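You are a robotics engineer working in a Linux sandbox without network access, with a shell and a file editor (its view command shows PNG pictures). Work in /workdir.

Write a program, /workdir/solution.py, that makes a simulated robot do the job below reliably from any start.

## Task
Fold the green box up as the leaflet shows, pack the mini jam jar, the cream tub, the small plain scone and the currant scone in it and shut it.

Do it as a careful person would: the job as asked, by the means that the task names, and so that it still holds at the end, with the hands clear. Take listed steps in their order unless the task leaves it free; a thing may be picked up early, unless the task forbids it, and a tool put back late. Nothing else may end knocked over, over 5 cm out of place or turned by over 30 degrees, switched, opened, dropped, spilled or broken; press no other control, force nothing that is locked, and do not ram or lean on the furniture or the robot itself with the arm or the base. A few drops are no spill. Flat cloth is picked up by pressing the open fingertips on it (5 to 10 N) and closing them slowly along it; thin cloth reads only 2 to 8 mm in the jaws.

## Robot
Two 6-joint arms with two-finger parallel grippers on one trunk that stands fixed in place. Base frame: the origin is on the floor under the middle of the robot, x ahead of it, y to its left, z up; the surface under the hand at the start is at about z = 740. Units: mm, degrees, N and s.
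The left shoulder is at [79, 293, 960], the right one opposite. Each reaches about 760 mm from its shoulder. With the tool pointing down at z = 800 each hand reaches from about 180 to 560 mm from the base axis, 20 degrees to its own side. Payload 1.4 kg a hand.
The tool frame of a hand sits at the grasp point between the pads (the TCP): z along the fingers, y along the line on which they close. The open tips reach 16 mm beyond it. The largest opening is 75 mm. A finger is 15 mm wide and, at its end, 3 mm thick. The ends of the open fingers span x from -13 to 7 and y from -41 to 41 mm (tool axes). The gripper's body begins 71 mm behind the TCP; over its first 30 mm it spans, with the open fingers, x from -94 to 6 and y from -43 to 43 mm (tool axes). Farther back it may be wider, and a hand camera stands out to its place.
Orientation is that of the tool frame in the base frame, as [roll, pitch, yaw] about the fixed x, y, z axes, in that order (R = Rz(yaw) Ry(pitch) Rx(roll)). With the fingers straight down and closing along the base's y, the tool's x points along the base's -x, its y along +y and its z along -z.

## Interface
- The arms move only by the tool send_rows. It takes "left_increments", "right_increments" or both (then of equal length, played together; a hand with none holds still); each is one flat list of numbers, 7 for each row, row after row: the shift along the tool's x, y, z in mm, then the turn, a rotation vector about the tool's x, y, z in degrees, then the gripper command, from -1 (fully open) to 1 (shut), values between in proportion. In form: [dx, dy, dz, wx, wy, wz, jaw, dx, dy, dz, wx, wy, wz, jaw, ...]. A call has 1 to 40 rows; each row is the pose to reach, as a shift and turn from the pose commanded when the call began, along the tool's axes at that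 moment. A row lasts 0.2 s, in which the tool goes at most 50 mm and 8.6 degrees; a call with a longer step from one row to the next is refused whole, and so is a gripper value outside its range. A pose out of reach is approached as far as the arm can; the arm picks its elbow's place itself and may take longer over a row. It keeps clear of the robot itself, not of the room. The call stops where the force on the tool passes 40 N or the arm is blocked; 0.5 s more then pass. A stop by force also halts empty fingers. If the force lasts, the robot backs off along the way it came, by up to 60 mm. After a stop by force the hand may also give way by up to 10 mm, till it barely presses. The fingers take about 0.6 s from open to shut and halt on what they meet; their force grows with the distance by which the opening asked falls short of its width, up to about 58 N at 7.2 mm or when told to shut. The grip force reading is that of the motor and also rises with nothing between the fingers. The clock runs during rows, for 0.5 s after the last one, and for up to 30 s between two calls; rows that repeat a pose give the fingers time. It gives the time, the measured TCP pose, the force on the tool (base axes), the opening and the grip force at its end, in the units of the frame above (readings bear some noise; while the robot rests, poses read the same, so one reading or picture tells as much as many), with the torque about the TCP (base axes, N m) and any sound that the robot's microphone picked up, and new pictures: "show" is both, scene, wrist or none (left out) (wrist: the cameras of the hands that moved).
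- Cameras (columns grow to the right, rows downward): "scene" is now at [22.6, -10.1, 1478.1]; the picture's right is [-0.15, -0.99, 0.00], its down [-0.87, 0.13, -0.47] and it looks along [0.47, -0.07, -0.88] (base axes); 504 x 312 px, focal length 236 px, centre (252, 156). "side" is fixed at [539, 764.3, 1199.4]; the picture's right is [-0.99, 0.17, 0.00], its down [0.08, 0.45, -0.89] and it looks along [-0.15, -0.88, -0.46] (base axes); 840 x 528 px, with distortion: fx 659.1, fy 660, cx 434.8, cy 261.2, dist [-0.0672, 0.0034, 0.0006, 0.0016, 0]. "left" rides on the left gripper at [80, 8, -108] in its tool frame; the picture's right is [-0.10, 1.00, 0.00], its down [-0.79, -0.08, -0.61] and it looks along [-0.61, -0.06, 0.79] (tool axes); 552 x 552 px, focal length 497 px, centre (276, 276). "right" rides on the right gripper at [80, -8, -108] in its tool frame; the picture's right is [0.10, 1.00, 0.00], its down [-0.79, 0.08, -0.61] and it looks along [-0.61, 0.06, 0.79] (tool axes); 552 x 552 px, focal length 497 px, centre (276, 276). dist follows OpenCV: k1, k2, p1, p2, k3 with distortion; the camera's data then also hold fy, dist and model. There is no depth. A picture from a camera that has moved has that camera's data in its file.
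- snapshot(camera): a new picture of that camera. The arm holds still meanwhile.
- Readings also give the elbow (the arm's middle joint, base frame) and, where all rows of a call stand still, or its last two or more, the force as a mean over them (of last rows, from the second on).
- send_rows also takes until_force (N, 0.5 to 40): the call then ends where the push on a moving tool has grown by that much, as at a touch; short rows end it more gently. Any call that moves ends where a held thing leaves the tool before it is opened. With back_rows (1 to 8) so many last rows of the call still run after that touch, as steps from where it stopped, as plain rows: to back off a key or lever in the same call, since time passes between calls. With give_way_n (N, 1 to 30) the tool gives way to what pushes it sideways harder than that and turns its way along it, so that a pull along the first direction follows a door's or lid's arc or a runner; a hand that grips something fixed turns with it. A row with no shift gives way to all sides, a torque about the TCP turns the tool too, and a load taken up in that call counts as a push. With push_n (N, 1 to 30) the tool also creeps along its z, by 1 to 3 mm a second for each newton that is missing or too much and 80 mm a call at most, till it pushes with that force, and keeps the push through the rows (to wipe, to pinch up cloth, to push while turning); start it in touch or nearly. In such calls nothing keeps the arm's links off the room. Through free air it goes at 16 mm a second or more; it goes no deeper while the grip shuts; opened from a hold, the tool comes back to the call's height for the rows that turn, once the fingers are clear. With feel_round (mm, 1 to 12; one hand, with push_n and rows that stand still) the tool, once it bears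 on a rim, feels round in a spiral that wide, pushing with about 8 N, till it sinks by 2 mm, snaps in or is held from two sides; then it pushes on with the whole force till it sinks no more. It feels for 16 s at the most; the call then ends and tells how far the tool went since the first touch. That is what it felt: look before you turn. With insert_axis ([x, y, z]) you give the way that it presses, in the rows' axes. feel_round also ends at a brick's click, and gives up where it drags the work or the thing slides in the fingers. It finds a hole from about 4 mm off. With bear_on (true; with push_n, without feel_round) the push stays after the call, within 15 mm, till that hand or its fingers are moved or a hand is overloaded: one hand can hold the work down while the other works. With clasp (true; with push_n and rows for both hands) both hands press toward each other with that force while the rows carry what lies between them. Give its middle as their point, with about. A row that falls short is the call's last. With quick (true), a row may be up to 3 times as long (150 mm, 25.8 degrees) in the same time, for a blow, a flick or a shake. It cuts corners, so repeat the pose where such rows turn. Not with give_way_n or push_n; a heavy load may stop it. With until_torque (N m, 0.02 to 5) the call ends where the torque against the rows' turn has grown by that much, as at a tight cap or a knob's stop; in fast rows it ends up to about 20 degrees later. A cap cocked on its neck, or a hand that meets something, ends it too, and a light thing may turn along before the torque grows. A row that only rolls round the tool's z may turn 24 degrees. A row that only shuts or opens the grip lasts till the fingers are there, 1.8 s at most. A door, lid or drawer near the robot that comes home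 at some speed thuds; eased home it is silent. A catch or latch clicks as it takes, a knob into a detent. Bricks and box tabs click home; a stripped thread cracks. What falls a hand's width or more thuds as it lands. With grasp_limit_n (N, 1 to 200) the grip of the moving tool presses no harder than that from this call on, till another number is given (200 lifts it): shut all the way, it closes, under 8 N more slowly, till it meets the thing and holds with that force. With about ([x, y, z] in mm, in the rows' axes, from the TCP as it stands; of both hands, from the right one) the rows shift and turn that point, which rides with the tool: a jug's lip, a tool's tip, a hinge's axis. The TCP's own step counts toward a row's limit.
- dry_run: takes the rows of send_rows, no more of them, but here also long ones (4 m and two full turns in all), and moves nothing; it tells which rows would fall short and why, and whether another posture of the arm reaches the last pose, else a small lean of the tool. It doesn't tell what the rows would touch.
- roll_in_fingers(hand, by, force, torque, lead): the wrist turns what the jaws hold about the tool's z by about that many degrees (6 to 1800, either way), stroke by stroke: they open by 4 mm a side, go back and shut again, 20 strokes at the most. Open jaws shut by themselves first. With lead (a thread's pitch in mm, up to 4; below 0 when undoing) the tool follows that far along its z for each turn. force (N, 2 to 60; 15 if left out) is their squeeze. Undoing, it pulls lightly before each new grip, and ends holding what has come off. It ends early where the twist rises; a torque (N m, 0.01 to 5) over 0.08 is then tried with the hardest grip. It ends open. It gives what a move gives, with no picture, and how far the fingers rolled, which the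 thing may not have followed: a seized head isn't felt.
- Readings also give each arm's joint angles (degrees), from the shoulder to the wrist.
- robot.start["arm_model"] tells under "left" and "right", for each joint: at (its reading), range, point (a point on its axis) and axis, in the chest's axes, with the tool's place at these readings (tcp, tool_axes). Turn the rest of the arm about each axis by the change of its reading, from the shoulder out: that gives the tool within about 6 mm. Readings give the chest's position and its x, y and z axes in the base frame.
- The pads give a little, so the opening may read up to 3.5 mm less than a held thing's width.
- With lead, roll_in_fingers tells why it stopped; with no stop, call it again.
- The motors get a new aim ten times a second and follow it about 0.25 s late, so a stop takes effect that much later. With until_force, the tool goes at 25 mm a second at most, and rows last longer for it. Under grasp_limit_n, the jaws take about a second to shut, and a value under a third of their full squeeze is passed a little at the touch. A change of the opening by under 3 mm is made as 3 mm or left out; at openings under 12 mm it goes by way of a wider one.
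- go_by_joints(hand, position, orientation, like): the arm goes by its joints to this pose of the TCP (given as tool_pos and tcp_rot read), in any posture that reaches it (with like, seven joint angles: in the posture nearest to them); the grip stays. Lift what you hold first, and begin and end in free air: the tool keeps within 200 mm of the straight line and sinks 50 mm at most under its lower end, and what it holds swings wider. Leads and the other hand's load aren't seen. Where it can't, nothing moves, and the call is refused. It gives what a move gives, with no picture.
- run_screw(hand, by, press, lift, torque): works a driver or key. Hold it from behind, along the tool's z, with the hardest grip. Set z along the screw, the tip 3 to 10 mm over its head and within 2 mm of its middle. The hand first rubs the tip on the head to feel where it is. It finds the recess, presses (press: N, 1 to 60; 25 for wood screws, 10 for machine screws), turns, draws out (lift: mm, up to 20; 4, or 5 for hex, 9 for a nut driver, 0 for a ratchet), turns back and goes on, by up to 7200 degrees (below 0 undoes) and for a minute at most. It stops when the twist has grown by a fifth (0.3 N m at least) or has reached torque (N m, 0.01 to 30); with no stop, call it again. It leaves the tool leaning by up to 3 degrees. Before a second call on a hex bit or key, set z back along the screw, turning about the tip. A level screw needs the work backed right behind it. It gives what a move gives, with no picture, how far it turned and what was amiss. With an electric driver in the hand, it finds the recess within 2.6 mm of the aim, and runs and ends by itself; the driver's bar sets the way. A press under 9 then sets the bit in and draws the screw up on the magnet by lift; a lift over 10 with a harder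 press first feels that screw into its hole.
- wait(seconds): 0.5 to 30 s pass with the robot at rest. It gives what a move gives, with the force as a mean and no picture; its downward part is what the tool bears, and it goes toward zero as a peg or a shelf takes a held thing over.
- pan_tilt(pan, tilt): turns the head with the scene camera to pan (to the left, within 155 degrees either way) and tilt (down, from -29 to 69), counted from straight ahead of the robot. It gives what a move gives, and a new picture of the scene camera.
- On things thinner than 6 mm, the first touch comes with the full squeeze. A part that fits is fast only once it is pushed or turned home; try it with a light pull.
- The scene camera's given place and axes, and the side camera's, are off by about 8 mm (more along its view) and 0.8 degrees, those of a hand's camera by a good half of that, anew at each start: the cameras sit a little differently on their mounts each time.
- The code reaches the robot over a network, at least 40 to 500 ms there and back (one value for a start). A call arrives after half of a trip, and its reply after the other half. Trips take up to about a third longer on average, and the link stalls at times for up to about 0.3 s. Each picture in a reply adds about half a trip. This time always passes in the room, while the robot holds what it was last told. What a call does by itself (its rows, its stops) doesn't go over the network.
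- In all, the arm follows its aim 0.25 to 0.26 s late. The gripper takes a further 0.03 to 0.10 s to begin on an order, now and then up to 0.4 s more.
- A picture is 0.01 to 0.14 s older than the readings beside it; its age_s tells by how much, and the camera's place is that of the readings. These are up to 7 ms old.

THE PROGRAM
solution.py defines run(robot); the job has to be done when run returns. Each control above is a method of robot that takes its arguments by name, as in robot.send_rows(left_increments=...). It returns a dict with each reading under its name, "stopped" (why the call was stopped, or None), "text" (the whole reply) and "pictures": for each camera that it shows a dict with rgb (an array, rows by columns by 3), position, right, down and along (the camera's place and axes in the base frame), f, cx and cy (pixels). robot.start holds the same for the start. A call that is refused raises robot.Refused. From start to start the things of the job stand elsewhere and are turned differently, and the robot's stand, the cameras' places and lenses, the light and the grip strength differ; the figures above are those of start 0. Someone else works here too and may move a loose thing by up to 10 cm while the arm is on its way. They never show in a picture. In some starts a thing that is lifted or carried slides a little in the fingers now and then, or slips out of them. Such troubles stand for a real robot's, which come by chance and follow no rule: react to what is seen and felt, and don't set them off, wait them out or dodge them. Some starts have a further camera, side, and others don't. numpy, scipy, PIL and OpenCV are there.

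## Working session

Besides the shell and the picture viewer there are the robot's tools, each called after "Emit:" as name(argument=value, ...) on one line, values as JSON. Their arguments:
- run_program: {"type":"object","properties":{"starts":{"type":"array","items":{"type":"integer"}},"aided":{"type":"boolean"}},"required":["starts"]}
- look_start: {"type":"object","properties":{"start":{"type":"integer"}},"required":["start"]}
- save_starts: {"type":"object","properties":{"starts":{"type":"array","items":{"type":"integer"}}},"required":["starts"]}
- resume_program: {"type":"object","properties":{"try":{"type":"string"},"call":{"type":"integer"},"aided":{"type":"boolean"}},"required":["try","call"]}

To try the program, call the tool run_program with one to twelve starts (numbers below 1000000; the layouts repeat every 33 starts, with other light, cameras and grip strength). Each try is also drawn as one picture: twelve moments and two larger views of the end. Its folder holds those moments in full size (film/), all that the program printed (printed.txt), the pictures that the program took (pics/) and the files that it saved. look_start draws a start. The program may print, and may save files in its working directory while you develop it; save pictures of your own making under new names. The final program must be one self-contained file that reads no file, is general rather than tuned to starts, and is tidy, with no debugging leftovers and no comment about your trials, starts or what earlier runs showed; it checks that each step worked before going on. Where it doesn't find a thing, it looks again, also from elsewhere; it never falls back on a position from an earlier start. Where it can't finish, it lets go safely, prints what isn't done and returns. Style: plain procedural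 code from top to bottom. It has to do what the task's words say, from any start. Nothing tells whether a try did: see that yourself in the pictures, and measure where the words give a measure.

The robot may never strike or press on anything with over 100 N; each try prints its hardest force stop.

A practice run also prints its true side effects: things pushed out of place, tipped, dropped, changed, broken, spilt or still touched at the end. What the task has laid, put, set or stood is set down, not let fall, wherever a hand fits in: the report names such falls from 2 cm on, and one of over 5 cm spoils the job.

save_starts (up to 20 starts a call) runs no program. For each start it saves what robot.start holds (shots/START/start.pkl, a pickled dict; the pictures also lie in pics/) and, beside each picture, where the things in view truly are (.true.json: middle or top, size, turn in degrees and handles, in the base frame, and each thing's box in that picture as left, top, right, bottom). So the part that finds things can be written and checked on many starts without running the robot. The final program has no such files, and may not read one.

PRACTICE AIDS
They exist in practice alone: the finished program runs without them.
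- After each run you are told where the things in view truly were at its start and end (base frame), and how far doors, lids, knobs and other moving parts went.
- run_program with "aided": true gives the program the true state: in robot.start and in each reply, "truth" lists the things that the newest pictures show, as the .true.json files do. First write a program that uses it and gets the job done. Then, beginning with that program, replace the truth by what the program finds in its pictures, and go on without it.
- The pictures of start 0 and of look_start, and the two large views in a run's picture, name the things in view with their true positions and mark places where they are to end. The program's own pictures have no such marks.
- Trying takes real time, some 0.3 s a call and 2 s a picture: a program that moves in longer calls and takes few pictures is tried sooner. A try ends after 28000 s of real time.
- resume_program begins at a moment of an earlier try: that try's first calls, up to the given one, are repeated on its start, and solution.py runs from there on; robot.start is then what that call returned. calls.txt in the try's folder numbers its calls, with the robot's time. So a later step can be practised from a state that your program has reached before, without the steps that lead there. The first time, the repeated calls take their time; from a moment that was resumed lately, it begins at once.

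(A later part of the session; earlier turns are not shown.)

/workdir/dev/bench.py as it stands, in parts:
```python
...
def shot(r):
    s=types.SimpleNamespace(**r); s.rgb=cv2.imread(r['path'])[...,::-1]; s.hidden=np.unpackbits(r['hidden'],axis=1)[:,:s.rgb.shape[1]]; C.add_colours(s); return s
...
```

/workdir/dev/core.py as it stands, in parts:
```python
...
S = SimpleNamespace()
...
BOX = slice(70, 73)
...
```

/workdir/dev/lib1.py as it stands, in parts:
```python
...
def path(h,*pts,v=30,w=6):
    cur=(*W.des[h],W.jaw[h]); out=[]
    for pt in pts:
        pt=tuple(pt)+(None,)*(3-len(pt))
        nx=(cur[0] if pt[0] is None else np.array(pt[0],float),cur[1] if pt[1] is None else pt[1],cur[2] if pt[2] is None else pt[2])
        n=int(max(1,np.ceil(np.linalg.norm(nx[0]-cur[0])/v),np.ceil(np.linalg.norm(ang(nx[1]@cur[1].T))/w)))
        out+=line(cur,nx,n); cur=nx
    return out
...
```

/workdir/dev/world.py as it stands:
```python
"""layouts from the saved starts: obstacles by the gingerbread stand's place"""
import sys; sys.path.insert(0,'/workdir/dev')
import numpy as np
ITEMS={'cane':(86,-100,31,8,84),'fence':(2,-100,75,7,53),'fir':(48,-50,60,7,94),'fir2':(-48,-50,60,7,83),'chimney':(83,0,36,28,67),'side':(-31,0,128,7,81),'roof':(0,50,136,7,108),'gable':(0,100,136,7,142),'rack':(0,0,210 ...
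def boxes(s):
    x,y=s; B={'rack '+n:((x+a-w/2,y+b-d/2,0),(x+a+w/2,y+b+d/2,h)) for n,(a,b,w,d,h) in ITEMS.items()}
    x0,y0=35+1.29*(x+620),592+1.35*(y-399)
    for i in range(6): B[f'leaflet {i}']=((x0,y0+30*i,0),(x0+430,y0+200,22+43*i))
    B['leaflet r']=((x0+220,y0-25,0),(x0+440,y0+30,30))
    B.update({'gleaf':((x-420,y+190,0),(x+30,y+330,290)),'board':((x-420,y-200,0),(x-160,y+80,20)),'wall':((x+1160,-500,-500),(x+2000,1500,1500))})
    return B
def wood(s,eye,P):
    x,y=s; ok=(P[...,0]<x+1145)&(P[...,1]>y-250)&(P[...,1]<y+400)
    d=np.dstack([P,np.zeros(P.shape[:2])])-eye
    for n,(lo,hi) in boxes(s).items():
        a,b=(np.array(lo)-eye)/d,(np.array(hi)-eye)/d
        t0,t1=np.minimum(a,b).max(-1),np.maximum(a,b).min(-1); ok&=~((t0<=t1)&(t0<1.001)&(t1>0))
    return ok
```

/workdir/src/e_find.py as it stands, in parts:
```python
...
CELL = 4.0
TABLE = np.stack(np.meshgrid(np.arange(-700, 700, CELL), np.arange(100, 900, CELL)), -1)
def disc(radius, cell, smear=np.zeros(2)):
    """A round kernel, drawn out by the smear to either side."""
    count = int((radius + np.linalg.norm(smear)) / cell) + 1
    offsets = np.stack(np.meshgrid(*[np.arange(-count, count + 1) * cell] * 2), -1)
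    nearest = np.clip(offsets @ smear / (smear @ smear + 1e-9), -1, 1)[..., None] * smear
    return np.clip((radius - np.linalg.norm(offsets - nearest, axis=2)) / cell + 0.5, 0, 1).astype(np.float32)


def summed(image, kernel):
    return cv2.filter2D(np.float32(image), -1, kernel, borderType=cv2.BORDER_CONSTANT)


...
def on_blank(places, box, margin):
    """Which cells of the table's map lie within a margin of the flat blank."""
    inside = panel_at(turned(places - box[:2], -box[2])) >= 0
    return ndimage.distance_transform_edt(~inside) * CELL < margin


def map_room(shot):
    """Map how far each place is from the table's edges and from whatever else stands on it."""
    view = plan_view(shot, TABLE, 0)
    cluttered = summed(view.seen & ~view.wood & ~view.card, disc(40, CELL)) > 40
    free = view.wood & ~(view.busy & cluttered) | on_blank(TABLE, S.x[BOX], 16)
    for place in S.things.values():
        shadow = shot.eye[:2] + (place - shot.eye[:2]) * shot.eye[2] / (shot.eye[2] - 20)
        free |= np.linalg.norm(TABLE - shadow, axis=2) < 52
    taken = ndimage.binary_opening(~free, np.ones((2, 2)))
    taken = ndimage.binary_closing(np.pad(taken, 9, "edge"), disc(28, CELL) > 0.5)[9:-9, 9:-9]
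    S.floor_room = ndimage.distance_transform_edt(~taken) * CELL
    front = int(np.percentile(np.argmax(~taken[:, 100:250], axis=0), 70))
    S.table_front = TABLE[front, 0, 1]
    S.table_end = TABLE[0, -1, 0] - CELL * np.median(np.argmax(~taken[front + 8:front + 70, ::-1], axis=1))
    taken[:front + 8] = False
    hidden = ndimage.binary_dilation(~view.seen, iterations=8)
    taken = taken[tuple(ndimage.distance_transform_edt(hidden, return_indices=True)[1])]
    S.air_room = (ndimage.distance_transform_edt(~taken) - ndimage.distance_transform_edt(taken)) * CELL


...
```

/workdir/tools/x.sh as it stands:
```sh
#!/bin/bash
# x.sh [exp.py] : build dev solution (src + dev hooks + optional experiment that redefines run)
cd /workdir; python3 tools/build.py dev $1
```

View /workdir/view/a.png

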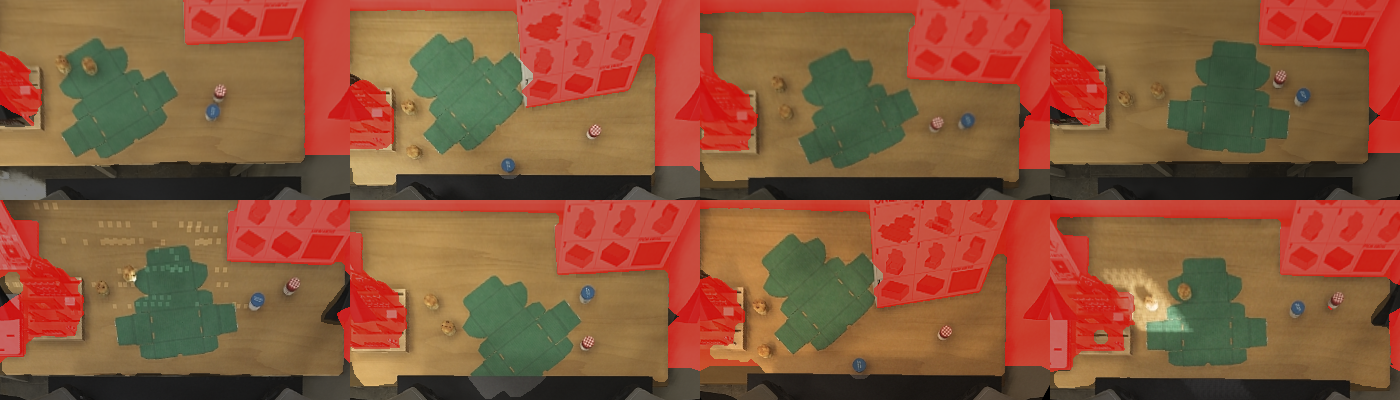

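```bash
cd /workdir && python3 - <<'E'
import sys; sys.path.insert(0,'tools'); from sub import sub
s=open('src/e_find.py').read()
a=s.index('    cluttered = summed('); b=s.index('    taken = ndimage.binary_closing')
s=s[:a]+'''    ours = on_blank(TABLE, S.x[BOX], 16)
    for place in S.things.values():
        shadow = shot.eye[:2] + (place - shot.eye[:2]) * shot.eye[2] / (shot.eye[2] - 20)
        ours |= np.linalg.norm(TABLE - shadow, axis=2) < 52
    taken = ndimage.binary_opening(~view.wood & ~ours, np.ones((2, 2)))
    taken |= view.busy & ~ours & (summed(taken & view.seen, disc(44, CELL)) > 12)
'''+s[b:]
open('src/e_find.py','w').write(s)
E
tools/x.sh; rm -f view/a.png; python3 /tmp/t7.py
```

```text
rack edge missed by (front..back): median [13.  7.  7.  7.  7.  9. 22.] max [79. 66. 58. 58. 61. 61. 72.] ['336', '336', '336', '395', '395', '395', '336']
leaflet [-10. -11. -10.] [-3. -3. -3.] [-25. -32. -37.]
```

View /workdir/view/a.png

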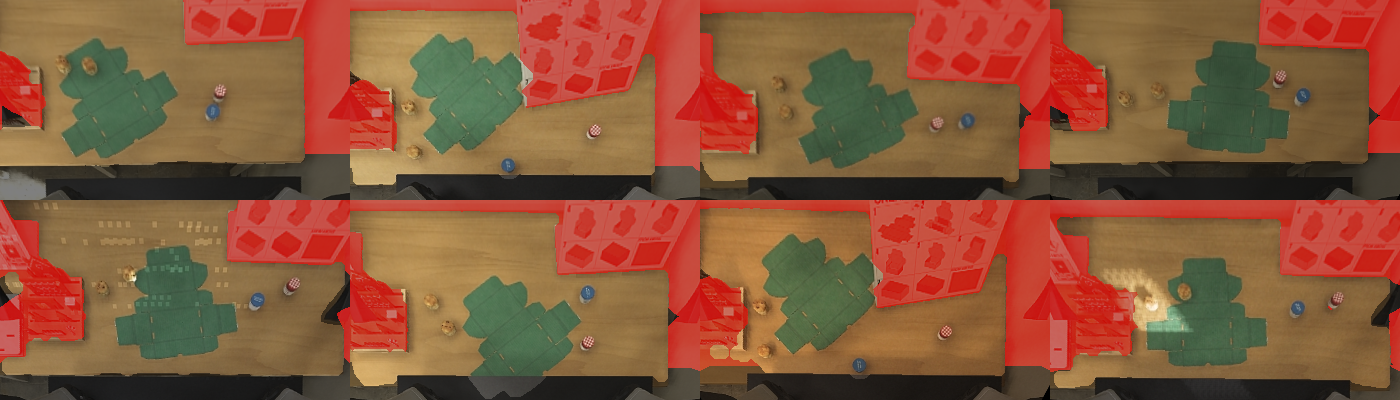

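```bash
cd /workdir && wc -l src/*.py && cat src/a_base.py
```

```text
   55 src/a_base.py
  243 src/b_model.py
  267 src/c_move.py
  246 src/d_see.py
  128 src/e_find.py
  473 src/f_carry.py
  492 src/g_fold.py
  290 src/h_shut.py
 2194 total
"""Fold the flat mailer box, pack the four cream-tea things in it and shut it.

Lengths are in mm and angles in degrees. The work is done in the table frame: x to the robot's
right, y ahead of it, z up from the table top. The box frame has its origin in the middle of the
box's floor, x toward its right side wall and y toward its lid.
"""
import re
from types import SimpleNamespace

import cv2
import numpy as np
from scipy import ndimage
from scipy.optimize import lsq_linear
from scipy.spatial.transform import Rotation

HANDS = ("left", "right")
SIDE = {"left": -1, "right": 1}
OTHER = {"left": "right", "right": "left"}
TABLE_AXES = np.array([[0.0, -1, 0], [1, 0, 0], [0, 0, 1]])
TABLE_ORIGIN = np.array([0.0, 0, 740])
X, Y, Z = np.eye(3)

S = SimpleNamespace()


class Failed(Exception):
    """A step could not be done."""


def turn(vector):
    """Rotation matrix of a rotation vector."""
    return cv2.Rodrigues(np.radians(np.array(vector, float)))[0]


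def turn_vector(matrix):
    return Rotation.from_matrix(matrix).as_rotvec(degrees=True)


def turned(point, angle):
    """A point of the plane, turned about the origin."""
    return np.asarray(point, float) @ turn(Z * angle)[:2, :2].T


def sin(angle):
    return np.sin(np.radians(angle))


def cos(angle):
    return np.cos(np.radians(angle))


def wrap(angle):
    return (angle + 180) % 360 - 180
```

```bash
cd /workdir && cat src/e_find.py
```

```text
# ---------------------------------------------------------------- seeing the table

# For each kind of thing: its radius, the band of heights in which it has its colour, and the grip for it.
KINDS = {"jar": (21.5, 30, 42, 20), "tub": (26, 30, 35, 10), "scone": (24.5, 20, 34, 4)}
THINGS = {"jar": "jar", "tub": "tub", "first scone": "scone", "second scone": "scone"}
CELL = 4.0
TABLE = np.stack(np.meshgrid(np.arange(-700, 700, CELL), np.arange(100, 900, CELL)), -1)


def disc(radius, cell, smear=np.zeros(2)):
    """A round kernel, drawn out by the smear to either side."""
    count = int((radius + np.linalg.norm(smear)) / cell) + 1
    offsets = np.stack(np.meshgrid(*[np.arange(-count, count + 1) * cell] * 2), -1)
    nearest = np.clip(offsets @ smear / (smear @ smear + 1e-9), -1, 1)[..., None] * smear
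    return np.clip((radius - np.linalg.norm(offsets - nearest, axis=2)) / cell + 0.5, 0, 1).astype(np.float32)


def summed(image, kernel):
    return cv2.filter2D(np.float32(image), -1, kernel, borderType=cv2.BORDER_CONSTANT)


def plan_view(shot, places, z):
    """A picture laid out at a height: its red and its yellow beyond the wood's, and what shows.
    The cameras bleach what is bright; that is undone, so that hues hold in sunlight."""
    pixels = project(shot, np.dstack([places, np.full(places.shape[:2], z)]))
    cell = places[0, 1, 0] - places[0, 0, 0]
    colours = np.array([cv2.GaussianBlur(sample(shot.smooth[..., k], pixels, 100), (0, 0), 2 / cell)
                        for k in range(3)])
    red, green, blue = np.log(colours) - np.log(1 - 0.75 * (colours / 259) ** 2.2) / 2.2
    red, yellow = red - green, green - blue
    seen = (sample(shot.hidden, pixels, 1) == 0) & (np.linalg.norm(places - shot.eye[:2], axis=2) < 7 * shot.eye[2])
    wood = seen & (red > 0.1) & (red < 0.48) & (yellow > 0.3)
    tint = (np.median(red[wood]), np.median(yellow[wood])) if wood.sum() > 0.1 * seen.sum() else (0.3, 0.54)
    view = SimpleNamespace(red=red - tint[0], yellow=yellow - tint[1], seen=seen)
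    view.wood = seen & (abs(view.red + 0.04) < 0.13) & (abs(view.yellow) < 0.16)
    view.card = seen & (sample(shot.green, pixels) > 0.13) & (view.yellow > -0.55)
    view.busy = np.hypot(*np.gradient(np.log(colours[1]), cell)) > 0.03
    view.glare = (colours[0] > 243) & (colours[2] > 170)
    return view


def thing_scores(shot, kind, places):
    """How well a thing of this kind fits at each place, and how cluttered it is there."""
    radius, low, top, _ = KINDS[kind]
    cell, z, near = places[0, 1, 0] - places[0, 0, 0], (low + top) / 2, shot.camera != "scene"
    view = plan_view(shot, places, z)
    green = summed(view.card, disc(7, cell)) > 0.5
    if kind == "tub":
        match = np.clip((-view.red - view.yellow - 0.92 + 0.18 * (near & ~green)) / 0.15, 0, 1) * ~view.card
    elif kind == "jar":
        match = np.clip((view.red - view.yellow - 0.22) / 0.15, 0, 1) * (view.red > -0.08)
    else:
        plain = view.wood & (view.red > -0.07)
        around = summed(view.red * plain, disc(80, cell)) / (summed(plain, disc(80, cell)) + 1)
        match = np.clip((view.red - around - 0.01) / 0.07, 0, 1) * (view.yellow > -0.14) * (view.red < 0.4)
        match, radius = np.maximum(match, view.glare), radius - 3
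    clutter = np.where(view.seen, (view.busy | ~view.wood) & ~green, 0.35 * near)
    smear = near * (places.mean((0, 1)) - shot.eye[:2]) * (top - z) / (shot.eye[2] - z)

    def share(image, inner, outer, least):
        kernel, hole = disc(outer, cell, smear), disc(inner, cell, smear) * (inner > 0)
        kernel -= np.pad(hole, (len(kernel) - len(hole)) // 2)
        return summed(image, kernel) / np.maximum(summed(view.seen, kernel), least * kernel.sum())

    match = match * view.seen
    return (share(match, 0, radius, 0.7) - share(match, radius + 3, radius + 16, 0.5),
            share(clutter, radius + 22, radius + 50, 1 if near else 0.5))


def spot_things(shot, kind, places, least, likely=(), shyness=0.8):
    """The places of things of a kind, best first. Less will do at a likely place, and in clutter it takes more."""
    (fit, clutter), found = thing_scores(shot, kind, places), []
    scores = fit - shyness * clutter
    for place in likely:
        scores += 0.2 * (np.linalg.norm(places - place, axis=2) < 18)
    while len(found) < 4 and scores.max() > least:
        away = np.linalg.norm(places - places[np.unravel_index(scores.argmax(), scores.shape)], axis=2)
        weights = np.maximum(fit - 0.85 * fit[away < 15].max(), 0) * (away < 15)
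        found.append(np.tensordot(weights, places) / weights.sum())
        scores[away < 42] = 0
    return found


def find_blank(shot):
    """The place and turn at which the flat blank covers the picture's green best, and how well."""
    view = plan_view(shot, TABLE, CARD)
    green = np.where(view.card, 1.0, -1.0 * view.seen)
    steps = np.arange(-81, 82) * CELL
    square, best = np.stack(np.meshgrid(steps, steps), -1), (0, None)
    for yaw in range(-180, 180, 3):
        shape = np.float32(panel_at(turned(square, -yaw)) >= 0)
        scores = summed(green, shape) / shape.sum()
        if scores.max() > best[0]:
            best = (scores.max(), (*TABLE[np.unravel_index(scores.argmax(), scores.shape)], yaw))
    return best


def on_blank(places, box, margin):
    """Which cells of the table's map lie within a margin of the flat blank."""
    inside = panel_at(turned(places - box[:2], -box[2])) >= 0
    return ndimage.distance_transform_edt(~inside) * CELL < margin


def map_room(shot):
    """Map how far each place is from the table's edges and from whatever else stands on it."""
    view = plan_view(shot, TABLE, 0)
    ours = on_blank(TABLE, S.x[BOX], 16)
    for place in S.things.values():
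        shadow = shot.eye[:2] + (place - shot.eye[:2]) * shot.eye[2] / (shot.eye[2] - 20)
        ours |= np.linalg.norm(TABLE - shadow, axis=2) < 52
    taken = ndimage.binary_opening(~view.wood & ~ours, np.ones((2, 2)))
    taken |= view.busy & ~ours & (summed(taken & view.seen, disc(44, CELL)) > 12)
    taken = ndimage.binary_closing(np.pad(taken, 9, "edge"), disc(28, CELL) > 0.5)[9:-9, 9:-9]
    S.floor_room = ndimage.distance_transform_edt(~taken) * CELL
    front = int(np.percentile(np.argmax(~taken[:, 100:250], axis=0), 70))
    S.table_front = TABLE[front, 0, 1]
    S.table_end = TABLE[0, -1, 0] - CELL * np.median(np.argmax(~taken[front + 8:front + 70, ::-1], axis=1))
    taken[:front + 8] = False
    hidden = ndimage.binary_dilation(~view.seen, iterations=8)
    taken = taken[tuple(ndimage.distance_transform_edt(hidden, return_indices=True)[1])]
    S.air_room = (ndimage.distance_transform_edt(~taken) - ndimage.distance_transform_edt(taken)) * CELL


def room(distances, places):
    cells = (np.asarray(places)[..., :2] - TABLE[0, 0]) / CELL
    return ndimage.map_coordinates(distances, [cells[..., 1:], cells[..., :1]], order=1, mode="nearest")[..., 0]
```

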